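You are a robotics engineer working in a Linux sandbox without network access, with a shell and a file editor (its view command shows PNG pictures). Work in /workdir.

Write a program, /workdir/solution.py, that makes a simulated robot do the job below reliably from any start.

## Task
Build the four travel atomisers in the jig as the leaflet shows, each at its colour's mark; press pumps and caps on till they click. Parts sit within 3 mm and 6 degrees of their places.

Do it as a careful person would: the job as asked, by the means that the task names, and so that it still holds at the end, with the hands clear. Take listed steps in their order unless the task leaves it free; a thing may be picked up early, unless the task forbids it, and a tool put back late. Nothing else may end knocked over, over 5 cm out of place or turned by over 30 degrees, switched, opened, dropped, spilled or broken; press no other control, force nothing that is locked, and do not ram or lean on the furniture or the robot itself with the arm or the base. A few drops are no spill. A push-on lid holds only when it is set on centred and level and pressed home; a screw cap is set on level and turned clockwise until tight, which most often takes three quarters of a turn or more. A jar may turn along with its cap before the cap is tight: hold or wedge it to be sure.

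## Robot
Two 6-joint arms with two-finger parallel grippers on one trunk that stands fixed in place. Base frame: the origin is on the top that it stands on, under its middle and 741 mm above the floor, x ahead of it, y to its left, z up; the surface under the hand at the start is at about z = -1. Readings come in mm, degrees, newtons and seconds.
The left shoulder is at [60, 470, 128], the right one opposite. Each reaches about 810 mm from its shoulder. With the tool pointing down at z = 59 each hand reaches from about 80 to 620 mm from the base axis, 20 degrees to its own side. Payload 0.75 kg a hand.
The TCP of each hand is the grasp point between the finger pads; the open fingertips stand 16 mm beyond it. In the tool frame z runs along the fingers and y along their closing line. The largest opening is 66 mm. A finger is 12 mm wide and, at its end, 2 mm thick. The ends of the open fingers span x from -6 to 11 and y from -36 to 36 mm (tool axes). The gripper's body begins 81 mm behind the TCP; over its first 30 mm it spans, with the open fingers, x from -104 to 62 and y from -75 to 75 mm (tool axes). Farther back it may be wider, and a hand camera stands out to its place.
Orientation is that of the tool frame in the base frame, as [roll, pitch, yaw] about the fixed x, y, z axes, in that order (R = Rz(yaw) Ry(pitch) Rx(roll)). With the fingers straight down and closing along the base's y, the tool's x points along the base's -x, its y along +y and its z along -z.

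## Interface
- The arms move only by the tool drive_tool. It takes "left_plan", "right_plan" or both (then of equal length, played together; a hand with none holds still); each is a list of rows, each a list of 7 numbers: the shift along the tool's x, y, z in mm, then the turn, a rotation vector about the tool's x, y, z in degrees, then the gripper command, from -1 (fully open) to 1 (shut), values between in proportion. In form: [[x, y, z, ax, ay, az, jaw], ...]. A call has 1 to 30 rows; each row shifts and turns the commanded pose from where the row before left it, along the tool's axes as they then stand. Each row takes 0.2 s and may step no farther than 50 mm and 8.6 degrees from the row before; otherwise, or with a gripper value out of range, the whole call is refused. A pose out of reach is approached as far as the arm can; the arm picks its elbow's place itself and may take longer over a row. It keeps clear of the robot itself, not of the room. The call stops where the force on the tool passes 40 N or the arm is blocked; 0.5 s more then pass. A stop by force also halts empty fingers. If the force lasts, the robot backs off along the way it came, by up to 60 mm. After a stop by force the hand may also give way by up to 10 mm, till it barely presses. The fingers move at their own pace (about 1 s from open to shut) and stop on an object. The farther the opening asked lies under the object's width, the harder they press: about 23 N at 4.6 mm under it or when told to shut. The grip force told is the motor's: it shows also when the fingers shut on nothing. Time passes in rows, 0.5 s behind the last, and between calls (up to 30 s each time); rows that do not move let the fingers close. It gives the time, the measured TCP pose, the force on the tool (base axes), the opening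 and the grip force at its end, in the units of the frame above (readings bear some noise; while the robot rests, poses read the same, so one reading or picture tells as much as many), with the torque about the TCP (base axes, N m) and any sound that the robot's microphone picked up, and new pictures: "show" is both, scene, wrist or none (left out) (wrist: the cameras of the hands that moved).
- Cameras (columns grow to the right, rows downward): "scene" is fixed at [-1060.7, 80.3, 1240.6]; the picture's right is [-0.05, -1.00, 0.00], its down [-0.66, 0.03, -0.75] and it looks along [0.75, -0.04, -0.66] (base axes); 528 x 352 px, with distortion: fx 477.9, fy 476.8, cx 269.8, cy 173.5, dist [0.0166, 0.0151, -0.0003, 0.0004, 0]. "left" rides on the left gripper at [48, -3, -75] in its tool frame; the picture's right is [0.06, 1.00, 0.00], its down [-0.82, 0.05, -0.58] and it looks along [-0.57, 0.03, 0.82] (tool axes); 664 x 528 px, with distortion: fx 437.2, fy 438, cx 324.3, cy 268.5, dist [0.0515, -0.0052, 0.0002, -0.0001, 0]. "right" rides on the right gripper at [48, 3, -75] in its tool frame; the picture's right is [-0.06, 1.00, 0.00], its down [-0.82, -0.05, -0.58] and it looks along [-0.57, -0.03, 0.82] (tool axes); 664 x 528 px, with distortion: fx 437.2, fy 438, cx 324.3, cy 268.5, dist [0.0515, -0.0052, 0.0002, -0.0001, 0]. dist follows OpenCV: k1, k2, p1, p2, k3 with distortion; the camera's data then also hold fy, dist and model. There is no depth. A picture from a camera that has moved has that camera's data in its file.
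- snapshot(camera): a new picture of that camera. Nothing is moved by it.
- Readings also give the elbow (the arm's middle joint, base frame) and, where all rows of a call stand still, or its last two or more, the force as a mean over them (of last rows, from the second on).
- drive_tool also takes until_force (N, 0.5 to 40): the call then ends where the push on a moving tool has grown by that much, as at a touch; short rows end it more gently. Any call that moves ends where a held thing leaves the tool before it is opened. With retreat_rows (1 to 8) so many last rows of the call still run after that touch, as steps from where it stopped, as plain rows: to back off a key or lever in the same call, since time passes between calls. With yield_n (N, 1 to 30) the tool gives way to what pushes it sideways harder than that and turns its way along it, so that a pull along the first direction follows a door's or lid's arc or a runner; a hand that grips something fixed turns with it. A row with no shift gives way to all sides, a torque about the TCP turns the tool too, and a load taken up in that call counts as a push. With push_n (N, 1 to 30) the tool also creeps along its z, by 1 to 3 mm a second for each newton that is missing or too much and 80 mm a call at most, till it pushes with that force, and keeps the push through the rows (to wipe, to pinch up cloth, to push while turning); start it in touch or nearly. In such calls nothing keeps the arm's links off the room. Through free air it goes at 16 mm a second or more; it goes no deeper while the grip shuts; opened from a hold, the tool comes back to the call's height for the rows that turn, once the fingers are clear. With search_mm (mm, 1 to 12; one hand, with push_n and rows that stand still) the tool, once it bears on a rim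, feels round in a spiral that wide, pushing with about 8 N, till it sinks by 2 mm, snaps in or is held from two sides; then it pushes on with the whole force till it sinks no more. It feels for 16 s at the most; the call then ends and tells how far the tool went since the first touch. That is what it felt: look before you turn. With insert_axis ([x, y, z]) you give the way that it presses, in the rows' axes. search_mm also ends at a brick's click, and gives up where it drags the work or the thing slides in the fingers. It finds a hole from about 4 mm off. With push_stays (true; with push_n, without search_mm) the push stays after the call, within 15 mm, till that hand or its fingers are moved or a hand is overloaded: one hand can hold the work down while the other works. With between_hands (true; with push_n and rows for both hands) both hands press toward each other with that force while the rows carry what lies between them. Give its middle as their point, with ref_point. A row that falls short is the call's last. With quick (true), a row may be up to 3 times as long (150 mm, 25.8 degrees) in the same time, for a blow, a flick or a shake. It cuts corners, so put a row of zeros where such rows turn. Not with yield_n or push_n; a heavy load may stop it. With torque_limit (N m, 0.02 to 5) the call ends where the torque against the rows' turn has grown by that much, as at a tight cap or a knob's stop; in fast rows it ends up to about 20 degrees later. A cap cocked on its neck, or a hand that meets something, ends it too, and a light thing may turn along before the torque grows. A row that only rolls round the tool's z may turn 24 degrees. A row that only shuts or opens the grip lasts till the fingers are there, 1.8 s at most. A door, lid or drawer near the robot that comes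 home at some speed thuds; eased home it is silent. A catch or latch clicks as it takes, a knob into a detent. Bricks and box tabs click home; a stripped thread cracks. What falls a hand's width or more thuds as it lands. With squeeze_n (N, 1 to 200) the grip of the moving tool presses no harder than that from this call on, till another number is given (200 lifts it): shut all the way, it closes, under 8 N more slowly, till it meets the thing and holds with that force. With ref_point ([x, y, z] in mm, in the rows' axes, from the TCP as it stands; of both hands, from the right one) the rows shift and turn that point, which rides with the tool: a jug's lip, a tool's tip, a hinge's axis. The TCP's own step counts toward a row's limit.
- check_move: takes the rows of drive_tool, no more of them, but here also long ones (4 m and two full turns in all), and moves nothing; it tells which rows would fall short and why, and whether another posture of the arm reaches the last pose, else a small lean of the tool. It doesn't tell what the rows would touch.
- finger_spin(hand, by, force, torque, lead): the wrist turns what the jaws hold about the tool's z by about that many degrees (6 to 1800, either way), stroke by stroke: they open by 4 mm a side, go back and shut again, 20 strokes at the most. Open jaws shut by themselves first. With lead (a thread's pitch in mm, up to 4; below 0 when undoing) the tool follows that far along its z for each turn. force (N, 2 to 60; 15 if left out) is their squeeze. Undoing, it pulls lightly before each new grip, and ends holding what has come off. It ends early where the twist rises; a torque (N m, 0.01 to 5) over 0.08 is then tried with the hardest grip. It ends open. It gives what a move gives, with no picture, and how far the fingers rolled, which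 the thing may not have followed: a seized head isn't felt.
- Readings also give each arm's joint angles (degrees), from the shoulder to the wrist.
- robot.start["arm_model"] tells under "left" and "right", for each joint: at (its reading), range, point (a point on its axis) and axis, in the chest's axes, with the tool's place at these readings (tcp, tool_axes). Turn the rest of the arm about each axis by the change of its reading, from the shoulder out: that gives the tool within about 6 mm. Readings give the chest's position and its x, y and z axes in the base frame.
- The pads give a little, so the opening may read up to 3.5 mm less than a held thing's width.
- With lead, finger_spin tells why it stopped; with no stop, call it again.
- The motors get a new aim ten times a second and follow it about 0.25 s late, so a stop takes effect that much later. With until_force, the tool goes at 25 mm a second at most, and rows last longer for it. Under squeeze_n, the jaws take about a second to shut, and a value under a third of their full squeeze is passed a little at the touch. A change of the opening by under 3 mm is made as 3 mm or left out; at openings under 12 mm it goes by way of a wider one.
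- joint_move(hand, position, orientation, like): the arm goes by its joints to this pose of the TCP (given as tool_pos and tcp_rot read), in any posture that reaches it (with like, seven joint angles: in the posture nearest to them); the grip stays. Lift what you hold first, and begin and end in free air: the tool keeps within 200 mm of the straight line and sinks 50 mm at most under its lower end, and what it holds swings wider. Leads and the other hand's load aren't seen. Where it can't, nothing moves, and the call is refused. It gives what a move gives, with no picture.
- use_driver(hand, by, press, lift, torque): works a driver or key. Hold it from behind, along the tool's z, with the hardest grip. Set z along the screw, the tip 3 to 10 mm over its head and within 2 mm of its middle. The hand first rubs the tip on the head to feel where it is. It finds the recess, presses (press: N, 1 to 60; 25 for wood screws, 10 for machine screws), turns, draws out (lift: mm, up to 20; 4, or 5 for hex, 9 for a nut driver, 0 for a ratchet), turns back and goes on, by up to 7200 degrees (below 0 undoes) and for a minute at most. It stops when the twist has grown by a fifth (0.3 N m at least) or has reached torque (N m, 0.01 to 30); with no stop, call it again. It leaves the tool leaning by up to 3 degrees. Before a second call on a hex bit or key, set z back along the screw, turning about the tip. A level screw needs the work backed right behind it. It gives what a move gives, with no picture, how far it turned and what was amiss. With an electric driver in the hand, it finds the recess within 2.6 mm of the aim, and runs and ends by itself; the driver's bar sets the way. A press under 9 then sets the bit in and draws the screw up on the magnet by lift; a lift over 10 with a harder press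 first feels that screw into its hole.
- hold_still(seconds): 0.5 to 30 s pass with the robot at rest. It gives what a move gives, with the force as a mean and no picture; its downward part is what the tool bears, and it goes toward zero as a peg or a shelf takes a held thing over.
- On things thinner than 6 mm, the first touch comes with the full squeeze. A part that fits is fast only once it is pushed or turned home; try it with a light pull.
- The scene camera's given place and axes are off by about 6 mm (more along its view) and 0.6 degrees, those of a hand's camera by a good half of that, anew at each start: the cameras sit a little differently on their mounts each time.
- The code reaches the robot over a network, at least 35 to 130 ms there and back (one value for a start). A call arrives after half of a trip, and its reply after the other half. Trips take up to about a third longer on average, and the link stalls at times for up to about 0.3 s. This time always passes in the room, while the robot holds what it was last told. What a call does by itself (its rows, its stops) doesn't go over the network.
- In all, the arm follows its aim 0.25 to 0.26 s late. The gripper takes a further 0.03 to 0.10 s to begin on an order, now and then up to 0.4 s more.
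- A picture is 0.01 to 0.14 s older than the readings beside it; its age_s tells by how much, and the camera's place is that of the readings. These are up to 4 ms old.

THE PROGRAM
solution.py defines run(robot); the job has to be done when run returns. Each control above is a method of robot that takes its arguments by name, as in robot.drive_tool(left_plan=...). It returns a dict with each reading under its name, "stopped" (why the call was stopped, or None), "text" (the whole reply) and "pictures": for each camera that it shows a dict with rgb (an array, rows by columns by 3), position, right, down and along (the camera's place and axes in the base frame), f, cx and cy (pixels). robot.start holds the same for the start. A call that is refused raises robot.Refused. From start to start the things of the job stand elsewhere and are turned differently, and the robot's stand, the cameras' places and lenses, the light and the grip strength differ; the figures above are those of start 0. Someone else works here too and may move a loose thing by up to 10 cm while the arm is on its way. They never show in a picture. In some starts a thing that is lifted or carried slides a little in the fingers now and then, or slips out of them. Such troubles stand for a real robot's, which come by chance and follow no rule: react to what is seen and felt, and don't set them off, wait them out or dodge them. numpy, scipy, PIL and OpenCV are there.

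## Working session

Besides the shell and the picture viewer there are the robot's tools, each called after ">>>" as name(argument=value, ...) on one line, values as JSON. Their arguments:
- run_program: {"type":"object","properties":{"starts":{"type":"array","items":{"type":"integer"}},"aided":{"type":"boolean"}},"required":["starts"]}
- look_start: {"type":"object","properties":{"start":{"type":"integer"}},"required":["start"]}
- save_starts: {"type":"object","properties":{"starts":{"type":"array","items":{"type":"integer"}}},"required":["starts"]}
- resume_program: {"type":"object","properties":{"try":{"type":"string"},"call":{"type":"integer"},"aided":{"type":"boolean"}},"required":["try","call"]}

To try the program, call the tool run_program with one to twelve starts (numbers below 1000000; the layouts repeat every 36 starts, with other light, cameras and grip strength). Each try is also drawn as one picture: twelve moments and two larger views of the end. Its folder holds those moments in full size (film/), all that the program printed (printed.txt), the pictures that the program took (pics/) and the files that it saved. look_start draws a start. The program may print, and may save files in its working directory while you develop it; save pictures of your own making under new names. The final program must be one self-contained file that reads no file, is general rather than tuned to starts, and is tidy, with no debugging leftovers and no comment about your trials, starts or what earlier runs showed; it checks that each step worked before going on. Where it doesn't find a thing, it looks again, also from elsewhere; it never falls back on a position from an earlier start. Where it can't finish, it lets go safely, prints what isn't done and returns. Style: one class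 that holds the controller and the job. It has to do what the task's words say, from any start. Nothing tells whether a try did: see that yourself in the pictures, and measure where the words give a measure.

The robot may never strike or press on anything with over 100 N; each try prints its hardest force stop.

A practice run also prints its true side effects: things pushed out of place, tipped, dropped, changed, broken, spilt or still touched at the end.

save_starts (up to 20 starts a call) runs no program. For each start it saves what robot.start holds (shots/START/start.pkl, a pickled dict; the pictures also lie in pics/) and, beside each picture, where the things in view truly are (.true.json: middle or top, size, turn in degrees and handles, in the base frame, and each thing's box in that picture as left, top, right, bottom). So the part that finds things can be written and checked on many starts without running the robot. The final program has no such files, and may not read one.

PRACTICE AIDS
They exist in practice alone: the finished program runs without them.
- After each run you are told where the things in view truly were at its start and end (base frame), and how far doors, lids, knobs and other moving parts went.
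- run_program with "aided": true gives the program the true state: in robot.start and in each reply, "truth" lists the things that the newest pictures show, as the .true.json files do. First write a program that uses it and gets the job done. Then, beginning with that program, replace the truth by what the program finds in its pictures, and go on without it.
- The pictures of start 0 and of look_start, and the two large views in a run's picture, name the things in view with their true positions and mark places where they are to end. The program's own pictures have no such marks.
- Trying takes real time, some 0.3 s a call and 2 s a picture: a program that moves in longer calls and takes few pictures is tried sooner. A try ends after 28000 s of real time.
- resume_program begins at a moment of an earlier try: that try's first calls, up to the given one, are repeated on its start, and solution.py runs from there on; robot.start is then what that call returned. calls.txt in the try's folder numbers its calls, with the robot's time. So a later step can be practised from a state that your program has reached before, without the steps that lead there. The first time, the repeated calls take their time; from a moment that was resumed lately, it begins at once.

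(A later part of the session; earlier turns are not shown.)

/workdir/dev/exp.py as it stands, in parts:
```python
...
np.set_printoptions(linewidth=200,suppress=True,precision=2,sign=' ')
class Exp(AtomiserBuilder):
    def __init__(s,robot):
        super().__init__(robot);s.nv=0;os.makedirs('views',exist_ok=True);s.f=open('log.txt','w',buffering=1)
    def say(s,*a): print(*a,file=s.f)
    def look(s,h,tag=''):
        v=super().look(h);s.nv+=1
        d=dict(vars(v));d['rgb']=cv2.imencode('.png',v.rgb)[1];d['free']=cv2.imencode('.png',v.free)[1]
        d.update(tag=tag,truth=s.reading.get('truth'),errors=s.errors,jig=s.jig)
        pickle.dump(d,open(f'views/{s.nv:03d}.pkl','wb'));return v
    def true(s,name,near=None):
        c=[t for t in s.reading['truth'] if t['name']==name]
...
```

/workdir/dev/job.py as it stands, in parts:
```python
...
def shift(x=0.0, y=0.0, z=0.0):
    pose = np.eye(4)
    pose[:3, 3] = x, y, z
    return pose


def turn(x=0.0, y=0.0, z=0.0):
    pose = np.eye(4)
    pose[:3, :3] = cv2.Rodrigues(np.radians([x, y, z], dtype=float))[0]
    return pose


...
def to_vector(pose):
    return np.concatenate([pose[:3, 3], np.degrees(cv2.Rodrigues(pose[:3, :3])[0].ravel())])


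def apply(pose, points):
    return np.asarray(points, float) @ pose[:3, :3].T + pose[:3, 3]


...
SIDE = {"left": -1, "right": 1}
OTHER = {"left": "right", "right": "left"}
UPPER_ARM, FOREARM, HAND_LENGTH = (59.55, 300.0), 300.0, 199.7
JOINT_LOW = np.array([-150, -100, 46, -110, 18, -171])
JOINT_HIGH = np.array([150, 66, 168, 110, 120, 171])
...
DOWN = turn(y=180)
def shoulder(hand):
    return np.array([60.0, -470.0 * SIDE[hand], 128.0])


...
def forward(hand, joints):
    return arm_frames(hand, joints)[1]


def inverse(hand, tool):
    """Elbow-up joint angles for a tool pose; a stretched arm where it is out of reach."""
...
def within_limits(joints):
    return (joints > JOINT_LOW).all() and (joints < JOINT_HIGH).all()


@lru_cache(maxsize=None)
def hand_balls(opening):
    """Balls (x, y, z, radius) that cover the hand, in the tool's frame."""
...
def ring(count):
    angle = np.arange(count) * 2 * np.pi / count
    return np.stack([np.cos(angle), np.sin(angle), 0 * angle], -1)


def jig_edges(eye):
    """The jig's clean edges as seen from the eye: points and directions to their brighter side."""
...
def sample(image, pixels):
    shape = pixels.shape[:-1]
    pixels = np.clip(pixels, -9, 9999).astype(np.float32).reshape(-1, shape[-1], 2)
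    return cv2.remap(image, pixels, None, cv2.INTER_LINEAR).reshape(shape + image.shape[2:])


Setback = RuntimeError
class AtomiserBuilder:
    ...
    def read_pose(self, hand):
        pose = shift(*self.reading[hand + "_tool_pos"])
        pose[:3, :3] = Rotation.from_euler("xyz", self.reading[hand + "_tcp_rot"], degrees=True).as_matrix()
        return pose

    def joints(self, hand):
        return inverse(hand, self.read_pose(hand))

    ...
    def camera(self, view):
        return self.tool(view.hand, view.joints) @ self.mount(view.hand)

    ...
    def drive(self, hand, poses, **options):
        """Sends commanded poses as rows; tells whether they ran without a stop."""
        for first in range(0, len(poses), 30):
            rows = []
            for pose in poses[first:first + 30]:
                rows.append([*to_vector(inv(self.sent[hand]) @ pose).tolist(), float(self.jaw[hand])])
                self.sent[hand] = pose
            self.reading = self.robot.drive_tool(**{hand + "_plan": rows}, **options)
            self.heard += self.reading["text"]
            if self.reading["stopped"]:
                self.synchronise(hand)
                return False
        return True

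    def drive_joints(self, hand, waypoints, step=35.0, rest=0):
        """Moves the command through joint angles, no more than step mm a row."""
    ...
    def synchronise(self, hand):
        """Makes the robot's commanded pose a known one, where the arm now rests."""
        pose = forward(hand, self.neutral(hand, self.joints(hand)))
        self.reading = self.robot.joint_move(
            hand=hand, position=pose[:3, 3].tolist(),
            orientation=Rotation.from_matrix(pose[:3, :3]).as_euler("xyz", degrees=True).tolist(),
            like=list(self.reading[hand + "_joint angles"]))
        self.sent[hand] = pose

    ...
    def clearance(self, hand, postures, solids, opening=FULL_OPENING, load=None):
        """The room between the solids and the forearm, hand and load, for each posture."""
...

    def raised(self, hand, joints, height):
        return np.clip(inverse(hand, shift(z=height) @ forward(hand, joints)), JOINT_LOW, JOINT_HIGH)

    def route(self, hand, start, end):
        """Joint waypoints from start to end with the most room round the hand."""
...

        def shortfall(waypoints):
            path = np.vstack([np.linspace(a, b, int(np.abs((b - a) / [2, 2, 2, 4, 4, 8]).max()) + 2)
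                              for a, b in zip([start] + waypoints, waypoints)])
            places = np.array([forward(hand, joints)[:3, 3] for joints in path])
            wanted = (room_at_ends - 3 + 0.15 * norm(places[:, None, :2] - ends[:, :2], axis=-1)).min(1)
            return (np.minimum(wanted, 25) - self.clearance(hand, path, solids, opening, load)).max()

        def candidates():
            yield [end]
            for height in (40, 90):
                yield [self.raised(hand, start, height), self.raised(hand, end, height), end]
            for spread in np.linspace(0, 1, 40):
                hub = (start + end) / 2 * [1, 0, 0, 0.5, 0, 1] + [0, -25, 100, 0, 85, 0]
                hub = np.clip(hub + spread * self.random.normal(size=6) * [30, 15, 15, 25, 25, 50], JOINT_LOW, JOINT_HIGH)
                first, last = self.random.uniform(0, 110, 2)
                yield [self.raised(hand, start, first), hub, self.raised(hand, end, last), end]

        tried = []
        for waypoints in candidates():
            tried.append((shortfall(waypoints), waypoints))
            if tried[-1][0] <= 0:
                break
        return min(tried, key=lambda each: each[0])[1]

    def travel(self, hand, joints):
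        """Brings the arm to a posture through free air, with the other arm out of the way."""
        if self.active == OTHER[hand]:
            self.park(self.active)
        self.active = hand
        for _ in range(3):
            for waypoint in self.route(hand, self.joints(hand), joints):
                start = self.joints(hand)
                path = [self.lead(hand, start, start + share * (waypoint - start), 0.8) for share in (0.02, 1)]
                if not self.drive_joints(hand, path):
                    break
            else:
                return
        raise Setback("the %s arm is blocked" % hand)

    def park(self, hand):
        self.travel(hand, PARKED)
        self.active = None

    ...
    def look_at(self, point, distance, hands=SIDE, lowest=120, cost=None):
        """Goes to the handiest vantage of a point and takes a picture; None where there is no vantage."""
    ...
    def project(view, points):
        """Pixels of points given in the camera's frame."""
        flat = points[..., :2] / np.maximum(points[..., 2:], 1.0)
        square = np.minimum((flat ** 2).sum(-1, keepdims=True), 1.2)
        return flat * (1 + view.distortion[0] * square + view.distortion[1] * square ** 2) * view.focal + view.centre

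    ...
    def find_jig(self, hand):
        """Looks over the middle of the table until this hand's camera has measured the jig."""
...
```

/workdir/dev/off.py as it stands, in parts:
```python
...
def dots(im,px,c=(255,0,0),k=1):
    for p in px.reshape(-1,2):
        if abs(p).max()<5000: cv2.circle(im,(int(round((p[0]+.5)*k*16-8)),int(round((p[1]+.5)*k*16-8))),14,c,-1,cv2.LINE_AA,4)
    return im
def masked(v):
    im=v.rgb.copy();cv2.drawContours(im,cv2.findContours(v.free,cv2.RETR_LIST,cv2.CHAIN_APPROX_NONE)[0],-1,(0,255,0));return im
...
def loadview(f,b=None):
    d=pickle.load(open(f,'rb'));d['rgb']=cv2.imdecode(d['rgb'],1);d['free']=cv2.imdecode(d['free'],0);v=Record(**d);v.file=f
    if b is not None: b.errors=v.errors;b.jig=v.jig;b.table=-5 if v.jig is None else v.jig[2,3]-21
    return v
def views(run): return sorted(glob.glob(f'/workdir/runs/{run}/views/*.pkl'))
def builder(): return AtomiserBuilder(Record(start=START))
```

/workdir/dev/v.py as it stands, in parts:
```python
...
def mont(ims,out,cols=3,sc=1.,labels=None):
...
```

```bash
cd /workdir
for s in 1 2 3 4 6 12 13 14 15 17 18 19; do echo $s $(grep -E "^(left|right)" runs/022_start$s/log.txt | cut -c1-26) $(grep -c False runs/022_start$s/log.txt) $(tail -1 runs/022_start$s/log.txt | sed 's/.*}//' | cut -c1-52) ; done; tail -1 runs/022_start15/log.txt; cd dev; python -c "
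from off import *
b=builder();ims=[];L=[]
for r in ('2','6'):
  V=[loadview(f,b) for f in views('022_start'+r)]
  print(to_vector(b.jig),b.errors)
  for v in [v for v in V if v.hand=='right'][:4]:
    print(v.joints)
    S=inv(b.camera(v))@b.jig;ims.append(dots(masked(v),b.project(v,apply(S,jig_edges(inv(S)[:3,3])[0]))))
mont(ims,'/tmp/m.png',4,.6)
"
```

```text
1 left 11 11 43.6 3.17625014 right 22 22 114.9 6.166517 0 DUMP cal 137.2
2 left 11 11 60.8 4.98441748 0 470 70 True
3 left 11 11 51.0 4.23764011 right 22 22 126.1 7.103082 0 DUMP cal 152.9
4 left 11 11 44.5 3.35803410 right 22 22 125.3 6.287873 0 DUMP cal 153.9
6 left 11 11 67.8 7.26641966 0 470 70 True
12 left 11 11 47.6 3.20967652 right 22 22 116.1 6.071189 0 DUMP cal 139.6
13 left 11 11 50.8 4.38743499 right 22 22 124.0 7.381533 0 DUMP cal 147.4
14 left 11 11 45.4 4.27462569 right 22 22 116.1 7.334718 0 DUMP cal 137.4
15 left 11 11 56.1 4.35930651 right 22 22 141.2 7.506865 0 DUMP cal 163.2
17 left 11 11 45.0 2.97796819 right 23 21 125.1 6.248839 0 DUMP cal 149.3
18 left 11 11 53.8 4.85260727 right 22 22 134.0 7.815688 0 DUMP cal 160.0
19 left 11 11 50.0 3.77730336 right 22 22 132.2 6.605390 0 DUMP cal 155.8
DUMP cal 163.2
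[ 206.31   27.19   20.14    0.      0.     13.23] {'left': array([ 0.  , -0.31,  0.11,  0.69,  0.63,  0.63,  0.  ,  0.01, -0.02,  0.03,  0.03,  0.  ,  1.55,  2.32,  0.91,  0.17,  0.02, -0.06]), 'right': array([ 0.,  0.,  0.,  0.,  0.,  0.,  0.,  0.,  0.,  0.,  0.,  0.,  0.,  0.,  0.,  0.,  0.,  0.])}
[-76.84 -10.02  90.02 -54.34  93.68  10.05]
[ -4.88 -14.66  77.98  -7.49 167.62 125.98]
[ -4.78 -14.64  78.06  -6.38 167.68 133.89]
[ -7.14 -13.15  75.89 -29.06 168.19 108.67]
[214.84  34.47  22.62   0.     0.    -2.24] {'left': array([ 0.  , -0.68,  0.02,  2.66,  1.32, -5.34,  0.  , -0.01,  0.01, -0.25, -0.18,  0.  , -0.02, -2.3 ,  6.99, -0.27, -0.28,  0.06]), 'right': array([ 0.,  0.,  0.,  0.,  0.,  0.,  0.,  0.,  0.,  0.,  0.,  0.,  0.,  0.,  0.,  0.,  0.,  0.])}
[-16.   -28.89  85.62 -57.78 145.48  94.56]
[-77.82 -33.45  82.73 -62.78  99.15  31.92]
[ -4.78  14.62  65.85 -42.14  86.39 -24.32]
[  -4.69    5.73   44.34 -117.22  124.51  -28.81]
```

View /tmp/m.png

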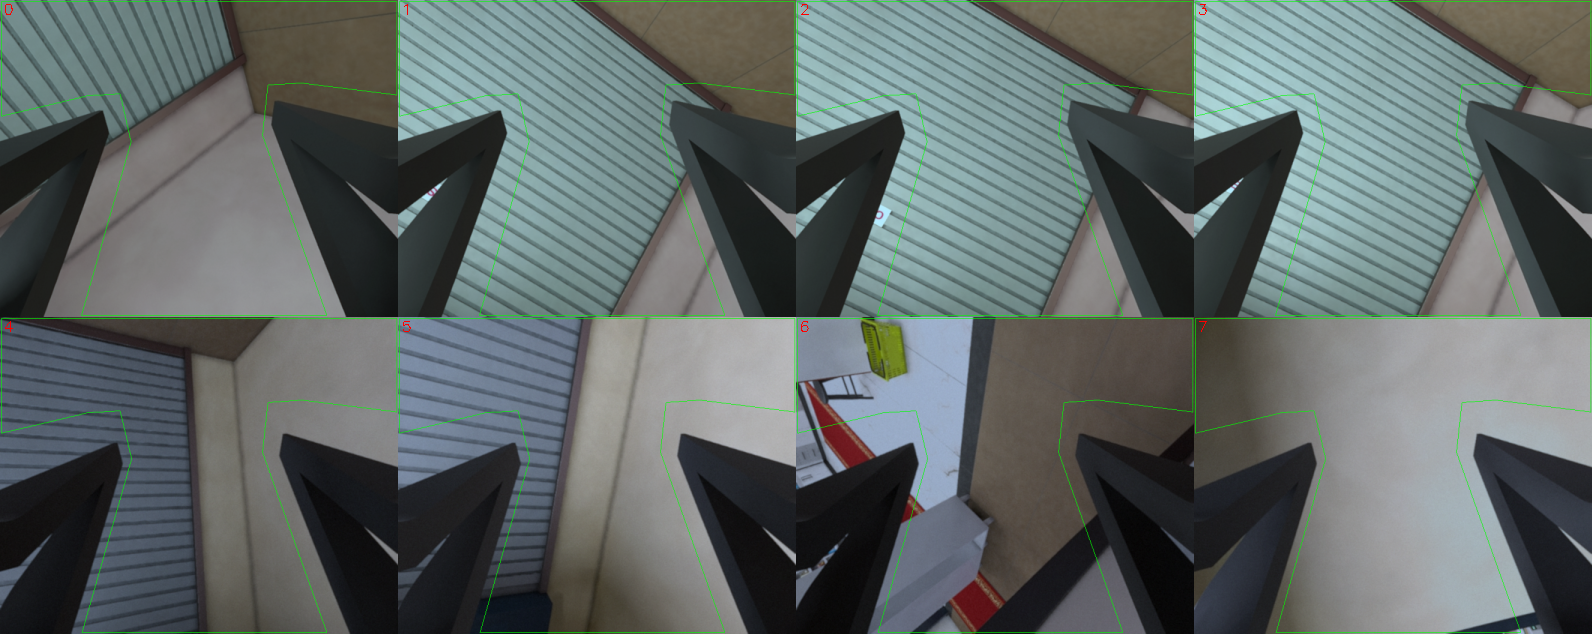

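```bash
cd /workdir && head -12 runs/022_start2/calls.txt | tr '\n' ';'; head -12 runs/022_start6/calls.txt| tr '\n' ';'; python - <<'E'
import pickle,numpy as np
for k in (2,6,1):
    d=pickle.load(open(f'/workdir/shots/{k}/start.pkl','rb'));print([d[h+x] for h in('left','right') for x in('_tool_pos','_joint angles')])
A=np.array([[d[h+'_tool_pos'] for h in('left','right')] for d in [pickle.load(open(f'/workdir/shots/{k}/start.pkl','rb')) for k in range(36)]]);print(A.min(0),A.max(0))
e=open('dev/exp.py').read()
e=e.replace('''class Exp(AtomiserBuilder):
    def __init__(s,robot):
        super().__init__(robot);''','''class Spy:
    def __init__(s,robot,e): s.r=robot;s.e=e;s.start=robot.start;s.Refused=robot.Refused;s.n=0
    def __getattr__(s,name):
        def f(**k):
            r=getattr(s.r,name)(**k);s.n+=1
            odd=[l for l in r['text'].split('\\n') if not l.startswith(('left_','right_','chest','time','stops so'))]
            if odd: s.e.say('  !!',s.n,r['time_s'],name,odd)
            return r
        return f
class Exp(AtomiserBuilder):
    def __init__(s,robot):
        super().__init__(Spy(robot,s));''')
open('dev/exp.py','w').write(e)
E
cat > solution.py <<'E'
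import sys; sys.path.insert(0,'/workdir/dev')
from exp import *
class X(Exp):
    def drive(s,h,p,**k):
        r=super().drive(h,p,**k);s.say(h,len(p),s.joints(h),s.joints(h)-inverse(h,s.sent[h]),s.joints(OTHER[h])-inverse(OTHER[h],s.sent[OTHER[h]]));return r
def run(robot):
    s=X(robot);t0=time.process_time()
    for h in SIDE:
        s.synchronise(h);s.drive_joints(h,[s.raised(h,s.joints(h),40)])
    s.park('right');s.find_jig('left');s.look_at([210,30,30],330,['right'],200)
E
```

```text
1 0.8 s joint_move;2 1.6 s drive_tool;3 2.4 s joint_move;4 3.7 s drive_tool;5 5.2 s drive_tool;6 9.9 s drive_tool;7 15.9 s drive_tool;8 16.8 s drive_tool;9 20.2 s drive_tool;10 22.3 s drive_tool;11 24.4 s drive_tool;12 25.4 s drive_tool;1 1.3 s joint_move;2 2.1 s drive_tool;3 2.9 s joint_move;4 4.0 s drive_tool;5 5.4 s drive_tool;6 9.8 s drive_tool;7 16.0 s drive_tool;8 16.8 s drive_tool;9 20.2 s drive_tool;10 22.2 s drive_tool;11 24.6 s drive_tool;12 25.6 s drive_tool;[[298.8, 191.2, 294.1], [49.4, 3.6, 0.0, 72.9, 0.0, 104.2, 49.4], [349.6, -56.3, 213.4], [55.0, 33.6, 0.0, 43.3, 0.0, 103.9, 54.8]]
[[372.3, 252.8, 239.1], [34.8, 4.5, 0.0, 82.3, 0.0, 93.8, 34.8], [284.5, -57.9, 263.8], [61.4, 26.5, 0.0, 45.3, 0.1, 109.1, 61.3]]
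[[333.9, 120.1, 263.8], [52.0, 19.6, 0.0, 56.4, 0.0, 104.9, 51.9], [323.6, -144.8, 270.5], [51.0, 13.4, 0.0, 64.3, -0.1, 102.9, 51.0]]
[[ 265.8   49.9  204. ]
 [ 263.6 -470.6  204.2]] [[395.5 469.3 325.4]
 [395.7 -45.4 319.6]]
```

>>> run_program(starts=[2], aided=true)

```text
start 2: the program ran to its end; ended at 28 s after 13 calls; force stops 0; side effects: none; picture: runs/023_start2/film.png
truly, at the start (base frame, mm): pink shell middle [171.0, 359.0, 28.0], turned 7.0 degrees; glass vial middle [236.0, 349.0, 39.0], turned -79.0 degrees; gold shell middle [91.0, 194.0, 28.0], turned 154.0 degrees; glass vial middle [245.0, 302.0, 39.0], turned -79.0 degrees; teal shell middle [117.0, 331.0, 28.0], turned 6.0 degrees; glass vial middle [254.0, 255.0, 39.0], turned -79.0 degrees; purple shell middle [94.0, 105.0, 28.0], turned 179.0 degrees; glass vial middle [263.0, 208.0, 39.0], turned -79.0 degrees; spray pump middle [329.0, -140.0, 44.0], turned -67.0 degrees; pink cap middle [2.0, -236.0, 12.0], turned -65.0 degrees; spray pump middle [348.0, -184.0, 44.0], turned -67.0 degrees; gold cap middle [163.0, -275.0, 12.0], turned -168.0 degrees; spray pump middle [367.0, -228.0, 44.0], turned -67.0 degrees; teal cap middle [169.0, -175.0, 12.0], turned -105.0 degrees; spray pump middle [386.0, -272.0, 44.0], turned -67.0 degrees; purple cap middle [332.0, -56.0, 12.0], turned 79.0 degrees
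truly, at the end (base frame, mm): pink shell middle [171.0, 359.0, 28.0], turned 7.0 degrees; glass vial middle [236.0, 349.0, 39.0], turned -79.0 degrees; gold shell middle [91.0, 194.0, 28.0], turned 154.0 degrees; glass vial middle [245.0, 302.0, 39.0], turned -79.0 degrees; teal shell middle [117.0, 331.0, 28.0], turned 6.0 degrees; glass vial middle [254.0, 255.0, 39.0], turned -79.0 degrees; purple shell middle [94.0, 105.0, 28.0], turned 179.0 degrees; glass vial middle [263.0, 208.0, 39.0], turned -79.0 degrees; spray pump middle [329.0, -140.0, 44.0], turned -67.0 degrees; pink cap middle [2.0, -236.0, 12.0], turned -65.0 degrees; spray pump middle [348.0, -184.0, 44.0], turned -67.0 degrees; gold cap middle [163.0, -275.0, 12.0], turned -168.0 degrees; spray pump middle [367.0, -228.0, 44.0], turned -67.0 degrees; teal cap middle [169.0, -175.0, 12.0], turned -105.0 degrees; spray pump middle [386.0, -272.0, 44.0], turned -67.0 degrees; purple cap middle [332.0, -56.0, 12.0], turned 79.0 degrees
```

```bash
cd /workdir && cut -c1-400 runs/023_start2/log.txt
```

```text
  !! 2 1.6 drive_tool ["left joints allow a turn about the tool's z of: [220.0, -120.0]"]
left 1 [ 49.43   5.87  63.42  -0.02 112.27  49.41] [-0.03 -0.42  2.06  0.06 -0.94 -0.02] [-0.01 -0.03  0.05 -0.   -0.02 -0.01]
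  !! 4 3.7 drive_tool ["right joints allow a turn about the tool's z of: [120.0, -230.0]"]
right 4 [  54.9    41.27   44.47    0.05  118.15   54.94] [-0.08  0.84 -1.53  0.05  0.29  0.06] [ 0.01 -0.1   1.4  -0.01 -0.52  0.  ]
  !! 5 5.2 drive_tool ["right joints allow a turn about the tool's z of: [120.0, -230.0]"]
right 2 [  54.91   42.28   43.65    0.07  121.3    54.93] [ 0.01  1.29 -2.35  0.01  1.11 -0.02] [ 0.01 -0.1   1.4  -0.01 -0.52  0.  ]
  !! 6 9.9 drive_tool ["right joints allow a turn about the tool's z of: [110.0, -230.0]"]
right 20 [ 179.58  -35.74   86.46 -133.35  144.25  106.07] [359.51   0.12  -0.4    1.32   0.09   0.58] [ 0.01 -0.1   1.4  -0.01 -0.52  0.  ]
  !! 7 13.7 drive_tool ['right hand out of reach, approached as far as the arm can: row 16 (row 16: joint 5 at its end (1 is at the shoulder); short by 6.0 mm and 3.0 degrees)', "right joints allow a turn about the tool's z of: [230.0, -120.0]"]
right 26 [ 69.29 -28.91  87.31 -56.1  125.69  43.97] [ 79.43  -4.4   -0.3  -56.23  13.93  44.11] [ 0.01 -0.1   1.4  -0.01 -0.52  0.  ]
  !! 8 15.3 drive_tool ["right hand out of reach, approached as far as the arm can: row 5 (row 5: the arm would meet the robot's body; short by 17.0 mm and 7.0 degrees)", "right joints allow a turn about the tool's z of: [220.0, -120.0]"]
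right 14 [ 84.34 -16.53  94.01 -70.72 138.77  50.42] [ 94.48  14.54 -15.98 -70.85  43.94  50.56] [ 0.01 -0.1   1.4  -0.01 -0.52  0.  ]
  !! 9 17.3 drive_tool ["left joints allow a turn about the tool's z of: [210.0, -130.0]"]
left 7 [  69.47   23.84   46.45    2.19  112.73   43.84] [ 0.18  0.31  0.9  -0.26 -0.36  0.32] [ 94.48  14.57 -15.96 -70.9   44.    50.55]
  !! 10 18.3 drive_tool ["left joints allow a turn about the tool's z of: [210.0, -130.0]"]
left 2 [  69.56   23.88   46.4     2.19  112.74   43.83] [ 0.27  0.35  0.85 -0.26 -0.35  0.31] [ 94.48  14.57 -15.96 -70.9   44.    50.55]
  !! 11 25.7 drive_tool ["left joints allow a turn about the tool's z of: [170.0, -170.0]"]
left 19 [ -9.83 -30.31 109.95  -0.08  95.26  -0.23] [ 0.32  0.77 -0.04  0.06  0.43 -0.1 ] [ 94.48  14.57 -15.96 -70.9   44.    50.55]
  !! 12 26.5 drive_tool ["right hand out of reach, approached as far as the arm can: row 1 (row 1: the arm would meet the robot's body; short by 6.0 mm and 4.0 degrees)", "right joints allow a turn about the tool's z of: [220.0, -120.0]"]
right 24 [ 83.89 -15.39  93.98 -70.34 140.03  50.02] [  0.72 -33.82  30.01 -60.12  47.09  22.69] [ 0.02  0.67  0.12  0.06  0.37 -0.2 ]
  !! 13 27.5 drive_tool ["right joints allow a turn about the tool's z of: [220.0, -120.0]"]
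right 2 [ 83.86 -15.36  94.02 -70.36 140.06  50.04] [  0.7  -33.79  30.05 -60.15  47.12  22.7 ] [ 0.02  0.67  0.12  0.06  0.37 -0.2 ]
```

```bash
cd /workdir && python - <<'E'
s=open('dev/job.py').read()
s=s.replace('''            if self.reading["stopped"]:
                self.synchronise(hand)''','''            astray = norm(self.read_pose(hand)[:3, 3] - self.sent[hand][:3, 3]) > 70
            if self.reading["stopped"] or "out of reach" in self.reading["text"] or astray:
                self.synchronise(hand)''')
s=s.replace('''    return (joints > JOINT_LOW).all() and (joints < JOINT_HIGH).all()
''','''    lift, fore = np.radians([joints[1], joints[1] + joints[2]])
    wrist_radius = UPPER_ARM[0] * np.cos(lift) + UPPER_ARM[1] * np.sin(lift) + FOREARM * np.sin(fore)
    return wrist_radius > 100 and (joints > JOINT_LOW).all() and (joints < JOINT_HIGH).all()
''')
s=s.replace('''    def raised(self, hand, joints, height):
        return np.clip(inverse(hand, shift(z=height) @ forward(hand, joints)), JOINT_LOW, JOINT_HIGH)

''','')
s=s.replace('''@lru_cache(maxsize=None)
def hand_balls''','''def raised(hand, joints, height):
    """The posture with the tool higher by so much, leaning outward where the reach asks for it."""
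    tool, waist = forward(hand, joints), turn(z=SIDE[hand] * joints[0])
    for lean in range(0, 40, 4):
        above = waist @ turn(y=-lean) @ waist.T @ tool
        above[:3, 3] = tool[:3, 3] + [0, 0, height]
        if within_limits(inverse(hand, above)):
            return inverse(hand, above)
    return joints


@lru_cache(maxsize=None)
def hand_balls''')
a=s.index("        def shortfall(waypoints):");b=s.index("    def travel(self")
s=s[:a]+'''        def shortfall(waypoints):
            path = np.vstack([np.linspace(a, b, int(np.abs((b - a) / [2, 2, 2, 4, 4, 8]).max()) + 2)
                              for a, b in zip([start] + waypoints, waypoints)])
            places = np.array([forward(hand, joints)[:3, 3] for joints in path])
            wanted = (room_at_ends - 3 + 0.15 * norm(places[:, None, :2] - ends[:, :2], axis=-1)).min(1)
            return (np.minimum(wanted, 25) - self.clearance(hand, path, solids, opening, load)).max()

        def candidates():
            yield [end]
            for first, last in [(40, 0), (0, 40), (40, 40), (90, 0), (0, 90), (90, 90), (140, 140)]:
                yield [raised(hand, start, first)] * (first > 0) + [raised(hand, end, last)] * (last > 0) + [end]
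            for _ in range(60):
                share, radius, height, first, last = self.random.uniform([0, 170, 190, -60, -60], [1, 360, 330, 120, 120])
                between = start + share * (end - start)
                hub = inverse(hand, shift(*shoulder(hand)[:2]) @ turn(z=SIDE[hand] * between[0])
                              @ shift(radius, 0, height) @ turn(y=-10) @ DOWN @ turn(z=SIDE[hand] * between[5]))
                yield [raised(hand, start, first)] * (first > 0) + [hub] + [raised(hand, end, last)] * (last > 0) + [end]

        tried = []
        for waypoints in candidates():
            tried.append((shortfall(waypoints), waypoints))
            if tried[-1][0] <= 0:
                break
        lack, waypoints = min(tried, key=lambda each: each[0])
        if lack > 18:
            raise Setback("the %s arm finds no free way" % hand)
        return waypoints

'''+s[b:]
open('dev/job.py','w').write(s)
e=open('dev/exp.py').read().replace("'time','stops so'))]","'time','stops so')) and 'joints allow' not in l]");open('dev/exp.py','w').write(e)
E
cat >> dev/off.py <<'E'
def loadrun(r):
    b=builder();V=[loadview(f,b) for f in views(r)];b.views=V
    T={}
    for v in V:
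        for t in v.truth or []: T[(t['name'],)+((round(t['centre'][1]/20),) if t['name'] in('glass vial','spray pump') else ())]=t
    return b,V,{k if len(k)>1 else k[0]:t for k,t in T.items()}
RUNS=['022_start%d'%k for k in(1,3,4,12,13,14,15,17,18,19)]
def wire(b,v,im,pose,pts,c=(255,0,0)):
    L=apply(inv(b.camera(v))@pose,pts);L=L[(L[:,2]>30)&(abs(L[:,:2]).max(1)<L[:,2])];return dots(im,b.project(v,L),c)
E
cd dev; python - <<'E'
from off import *
ims=[]
for r in ('022_start15','022_start18','022_start3'):
    b,V,T=loadrun(r);t=T['leaflet'];print(t)
    P=shift(*t['centre'][:2],b.table)@turn(z=t['yaw']+90)
    seg=lambda a,c:np.linspace(a,c,30)
    pts=np.vstack([seg([-96,-210,0],[-96,210,0]),seg([38,-210,265],[38,210,265])]+[seg([-96,y,0],[38,y,265]) for y in(-210,210)]+[seg([-96,y,0],[96,y,0]) for y in(-210,210)])
    sc=[(sample(v.free,b.project(v,apply(inv(b.camera(v))@P,pts[30:])))==255).sum() for v in V]
    for i in np.argsort(sc)[-2:]:
        v=V[i];im=wire(b,v,v.rgb.copy(),P,pts);ims.append(wire(b,v,im,shift(),np.vstack([ring(30)*48,ring(30)*48+[0,0,100],ring(20)*26+[0,0,150]]))[::-1,::-1])
mont(ims,'/tmp/m.png',3,.75)
E
```

```text
{'name': 'leaflet', 'centre': [535.0, 162.0, 132.0], 'size': [420.0, 193.0, 265.0], 'yaw': -84.0, 'tilt': 0, 'foot_top_z': [-1.0, 265.0]}Traceback (most recent call last):
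  File "<stdin>", line 4, in <module>
KeyError: 'leaflet'
```

View /tmp/m.png

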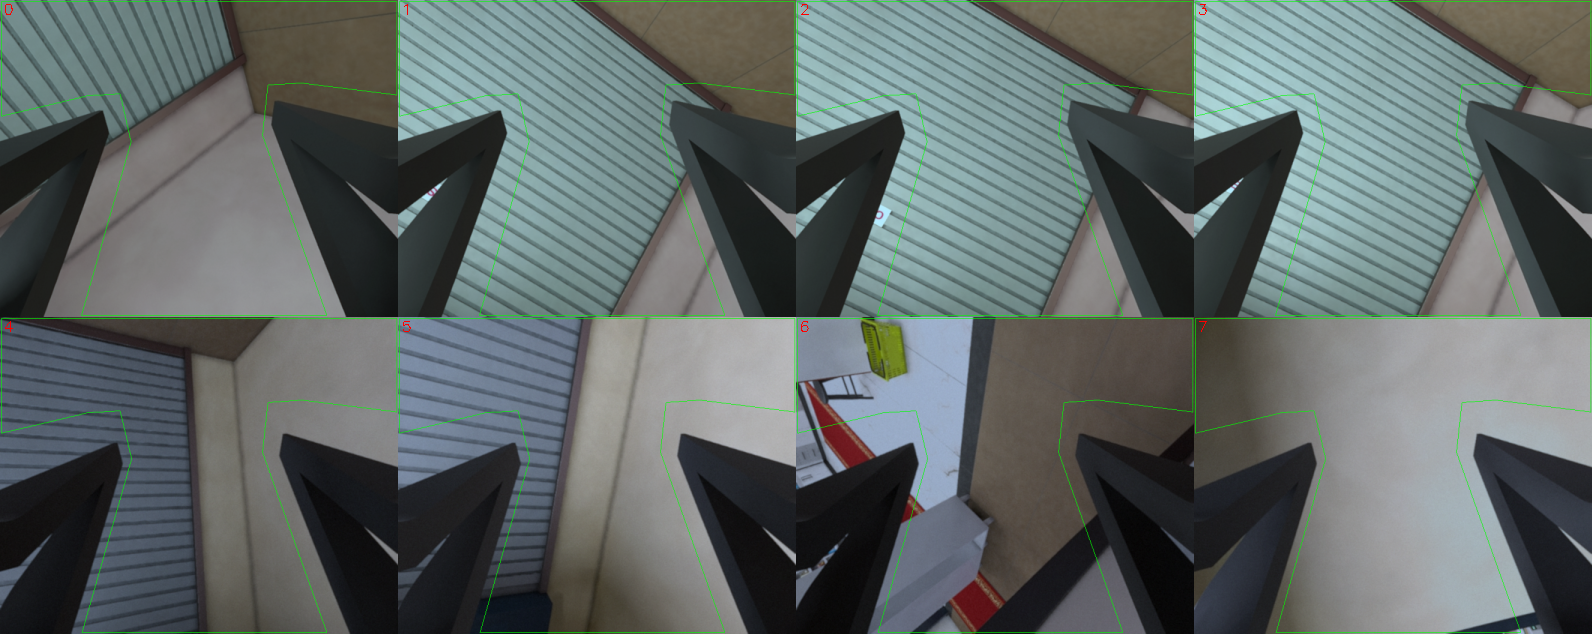

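```bash
cd /workdir/dev; rm /tmp/m.png; python - <<'E'
from off import *
ims=[]
for r in RUNS:
    b,V,T=loadrun(r);t=T.get('leaflet');print(r,t and (t['centre'],t['yaw']),to_vector(b.jig)[[0,1,2,5]])
    if not t: continue
    P=shift(*t['centre'][:2],b.table)@turn(z=t['yaw']+90)
    seg=lambda a,c:np.linspace(a,c,30)
    pts=np.vstack([seg([-96,-210,0],[-96,210,0]),seg([38,-210,265],[38,210,265])]+[seg([-96,y,0],[38,y,265]) for y in(-210,210)]+[seg([-96,y,0],[96,y,0]) for y in(-210,210)])
    sc=[(sample(v.free,b.project(v,apply(inv(b.camera(v))@P,pts[:120])))==255).sum() for v in V]
    for i in np.argsort(sc)[-1:]:
        v=V[i];im=wire(b,v,v.rgb.copy(),P,pts);ims.append(wire(b,v,im,shift(),np.vstack([ring(30)*48,ring(30)*48+[0,0,100],ring(20)*26+[0,0,150]]))[::-1,::-1])
mont(ims[:4],'/tmp/m.png',2,.9)
E
```

```text
022_start1 ([632.0, -17.0, 129.0], -90.0) [ 286.35    2.82   16.35    6.82]
022_start3 None [263.81   1.32  16.76 -10.67]
022_start4 None [302.06 -48.69  17.98   2.04]
022_start12 None [297.31 -56.67  12.84   3.58]
022_start13 None [ 297.43   33.84   15.77    2.59]
022_start14 None [315.94   1.28  19.41  -0.05]
022_start15 ([535.0, 162.0, 132.0], -84.0) [ 246.      7.16   21.24   11.98]
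022_start17 None [ 149.87   81.52    5.81    3.3 ]
022_start18 None [ 279.29   38.18   20.12    5.56]
022_start19 None [264.72   8.59  20.12 -10.73]
```

View /tmp/m.png

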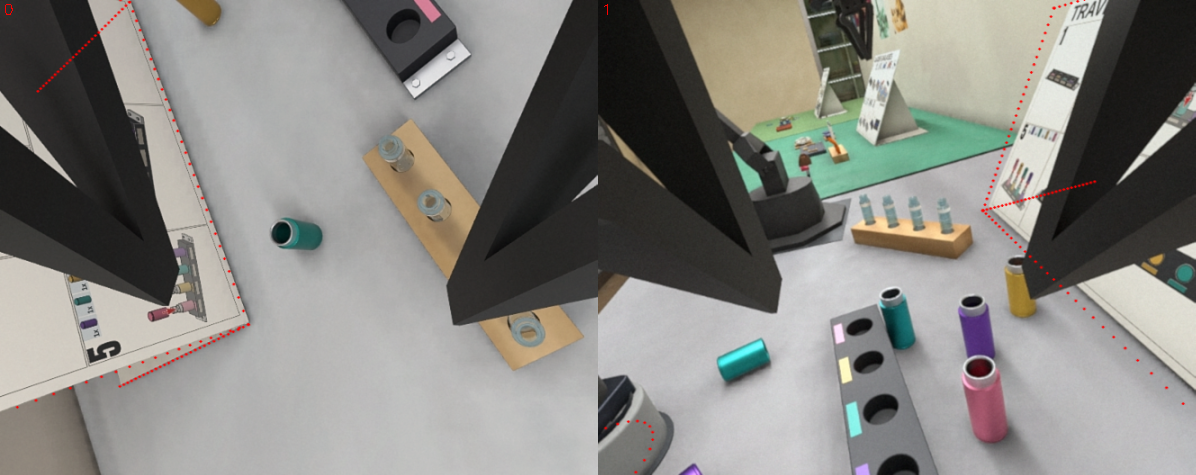

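```bash
cd /workdir/dev; rm /tmp/m.png; python - <<'E'
from off import *
ims=[]
for r in RUNS:
    d=pickle.load(open(f'../runs/{r}/cal.pkl','rb'));m=np.array([norm(x.misfit) for x in d['jig_sightings']]);print(r,'%.1f %.1f'%(np.median(m),m.max()),d['errors']['left'][[0,1,2,3,4,5,12,13,14]].round(1),d['errors']['right'][[0,1,2,3,4,5,12,13,14]].round(1))
b,V,T=loadrun('022_start17')
for i in (0,3,18,20):
    v=V[i];print(v.jig is not None and to_vector(V[i+1].jig));ims.append(wire(b,v,v.rgb.copy(),b.jig,jig_edges((inv(b.jig)@b.camera(v))[:3,3])[0]))
b,V,T=loadrun('022_start3')
pts=np.vstack([ring(30)*48+[0,0,b.table],ring(30)*48+[0,0,100],ring(20)*26+[0,0,150]])
for c in ([0,0,0],[60,470,0]):
  if c[1]: pts=np.vstack([ring(40)*82+[0,0,b.table],ring(40)*82+[0,0,75],ring(30)*62+[0,0,165]])
  sc=[(sample(v.free,b.project(v,apply(inv(b.camera(v)),pts+c)))==255).sum() for v in V]
  for i in np.argsort(sc)[-2:]: ims.append(wire(b,V[i],V[i].rgb.copy(),shift(*c),pts)[::-1,::-1])
mont(ims,'/tmp/m.png',4,.6)
E
```

```text
022_start1 1.1 1.5 [ 0.7  1.1 -0.5 -2.   1.3  4.3  0.4 -0.9  5.5] [ 0.4  0.5 -0.1 -1.5  1.5 -1.6  0.9  1.1 -3. ]
022_start3 1.2 2.3 [-0.8 -0.1 -0.   0.7  0.9 -1.5  2.2 -2.2 -1.9] [ 0.2  0.  -0.3  0.4 -1.1  3.  -1.3 -1.  -0.6]
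022_start4 1.0 2.4 [-0.3  0.1 -0.   0.6  1.1  2.2 -0.7  0.4 -2.7] [-0.5 -0.1  0.4  1.3  0.5 -1.3  1.9  2.  -4.1]
022_start12 1.5 2.7 [ 0.6  0.5 -0.3 -1.7  1.3  1.   0.3 -2.9  5.9] [ 0.9  0.8  0.5 -2.1 -0.2  0.7 -1.7 -1.3 -6.1]
022_start13 1.2 2.1 [ 1.1  0.8 -0.6 -2.1  1.5  1.2  1.6 -1.6  3.6] [-0.2  0.3 -0.1 -0.   2.1  0.4  1.9  1.4  5.7]
022_start14 1.2 2.3 [-1.  -0.6  0.2  3.6 -0.6 -4.4 -0.1 -2.8 -7.4] [-0.5 -0.5  0.2  0.   0.9 -0.5  2.2  2.8  2.1]
022_start15 1.5 3.0 [ 0.8  0.4 -0.1 -2.3 -2.8  0.2 -3.1 -3.2  3.7] [-0.5  0.2 -0.2  0.7 -1.8  1.9  0.3 -0.7 -6. ]
022_start17 4.2 42.9 [ 2.3  1.7 -0.5 -2.2 -0.6 -1.3 -0.5 -6.3 10.8] [ 3.  -0.4  2.9 -7.7  1.1  3.3 -1.5 -0.5 -6. ]
022_start18 1.0 1.9 [ 0.2 -0.1  0.3 -1.1 -1.4 -0.   0.8 -0.5 -0.4] [-0.8 -0.3  0.4  2.4 -1.7 -2.7 -2.7 -1.3 -1.5]
022_start19 1.1 1.9 [ 1.6  0.5 -0.1 -4.1  0.4  1.5 -5.1  0.3 -1.2] [-1.1  0.1  0.   2.9  1.6 -1.4 -0.4  1.1  0.3]
False
[ 166.17   88.83   21.73    0.      0.      5.49]
[ 163.19   87.03   20.6     0.      0.      5.3 ]
[ 163.19   87.03   20.6     0.      0.      5.3 ]
```

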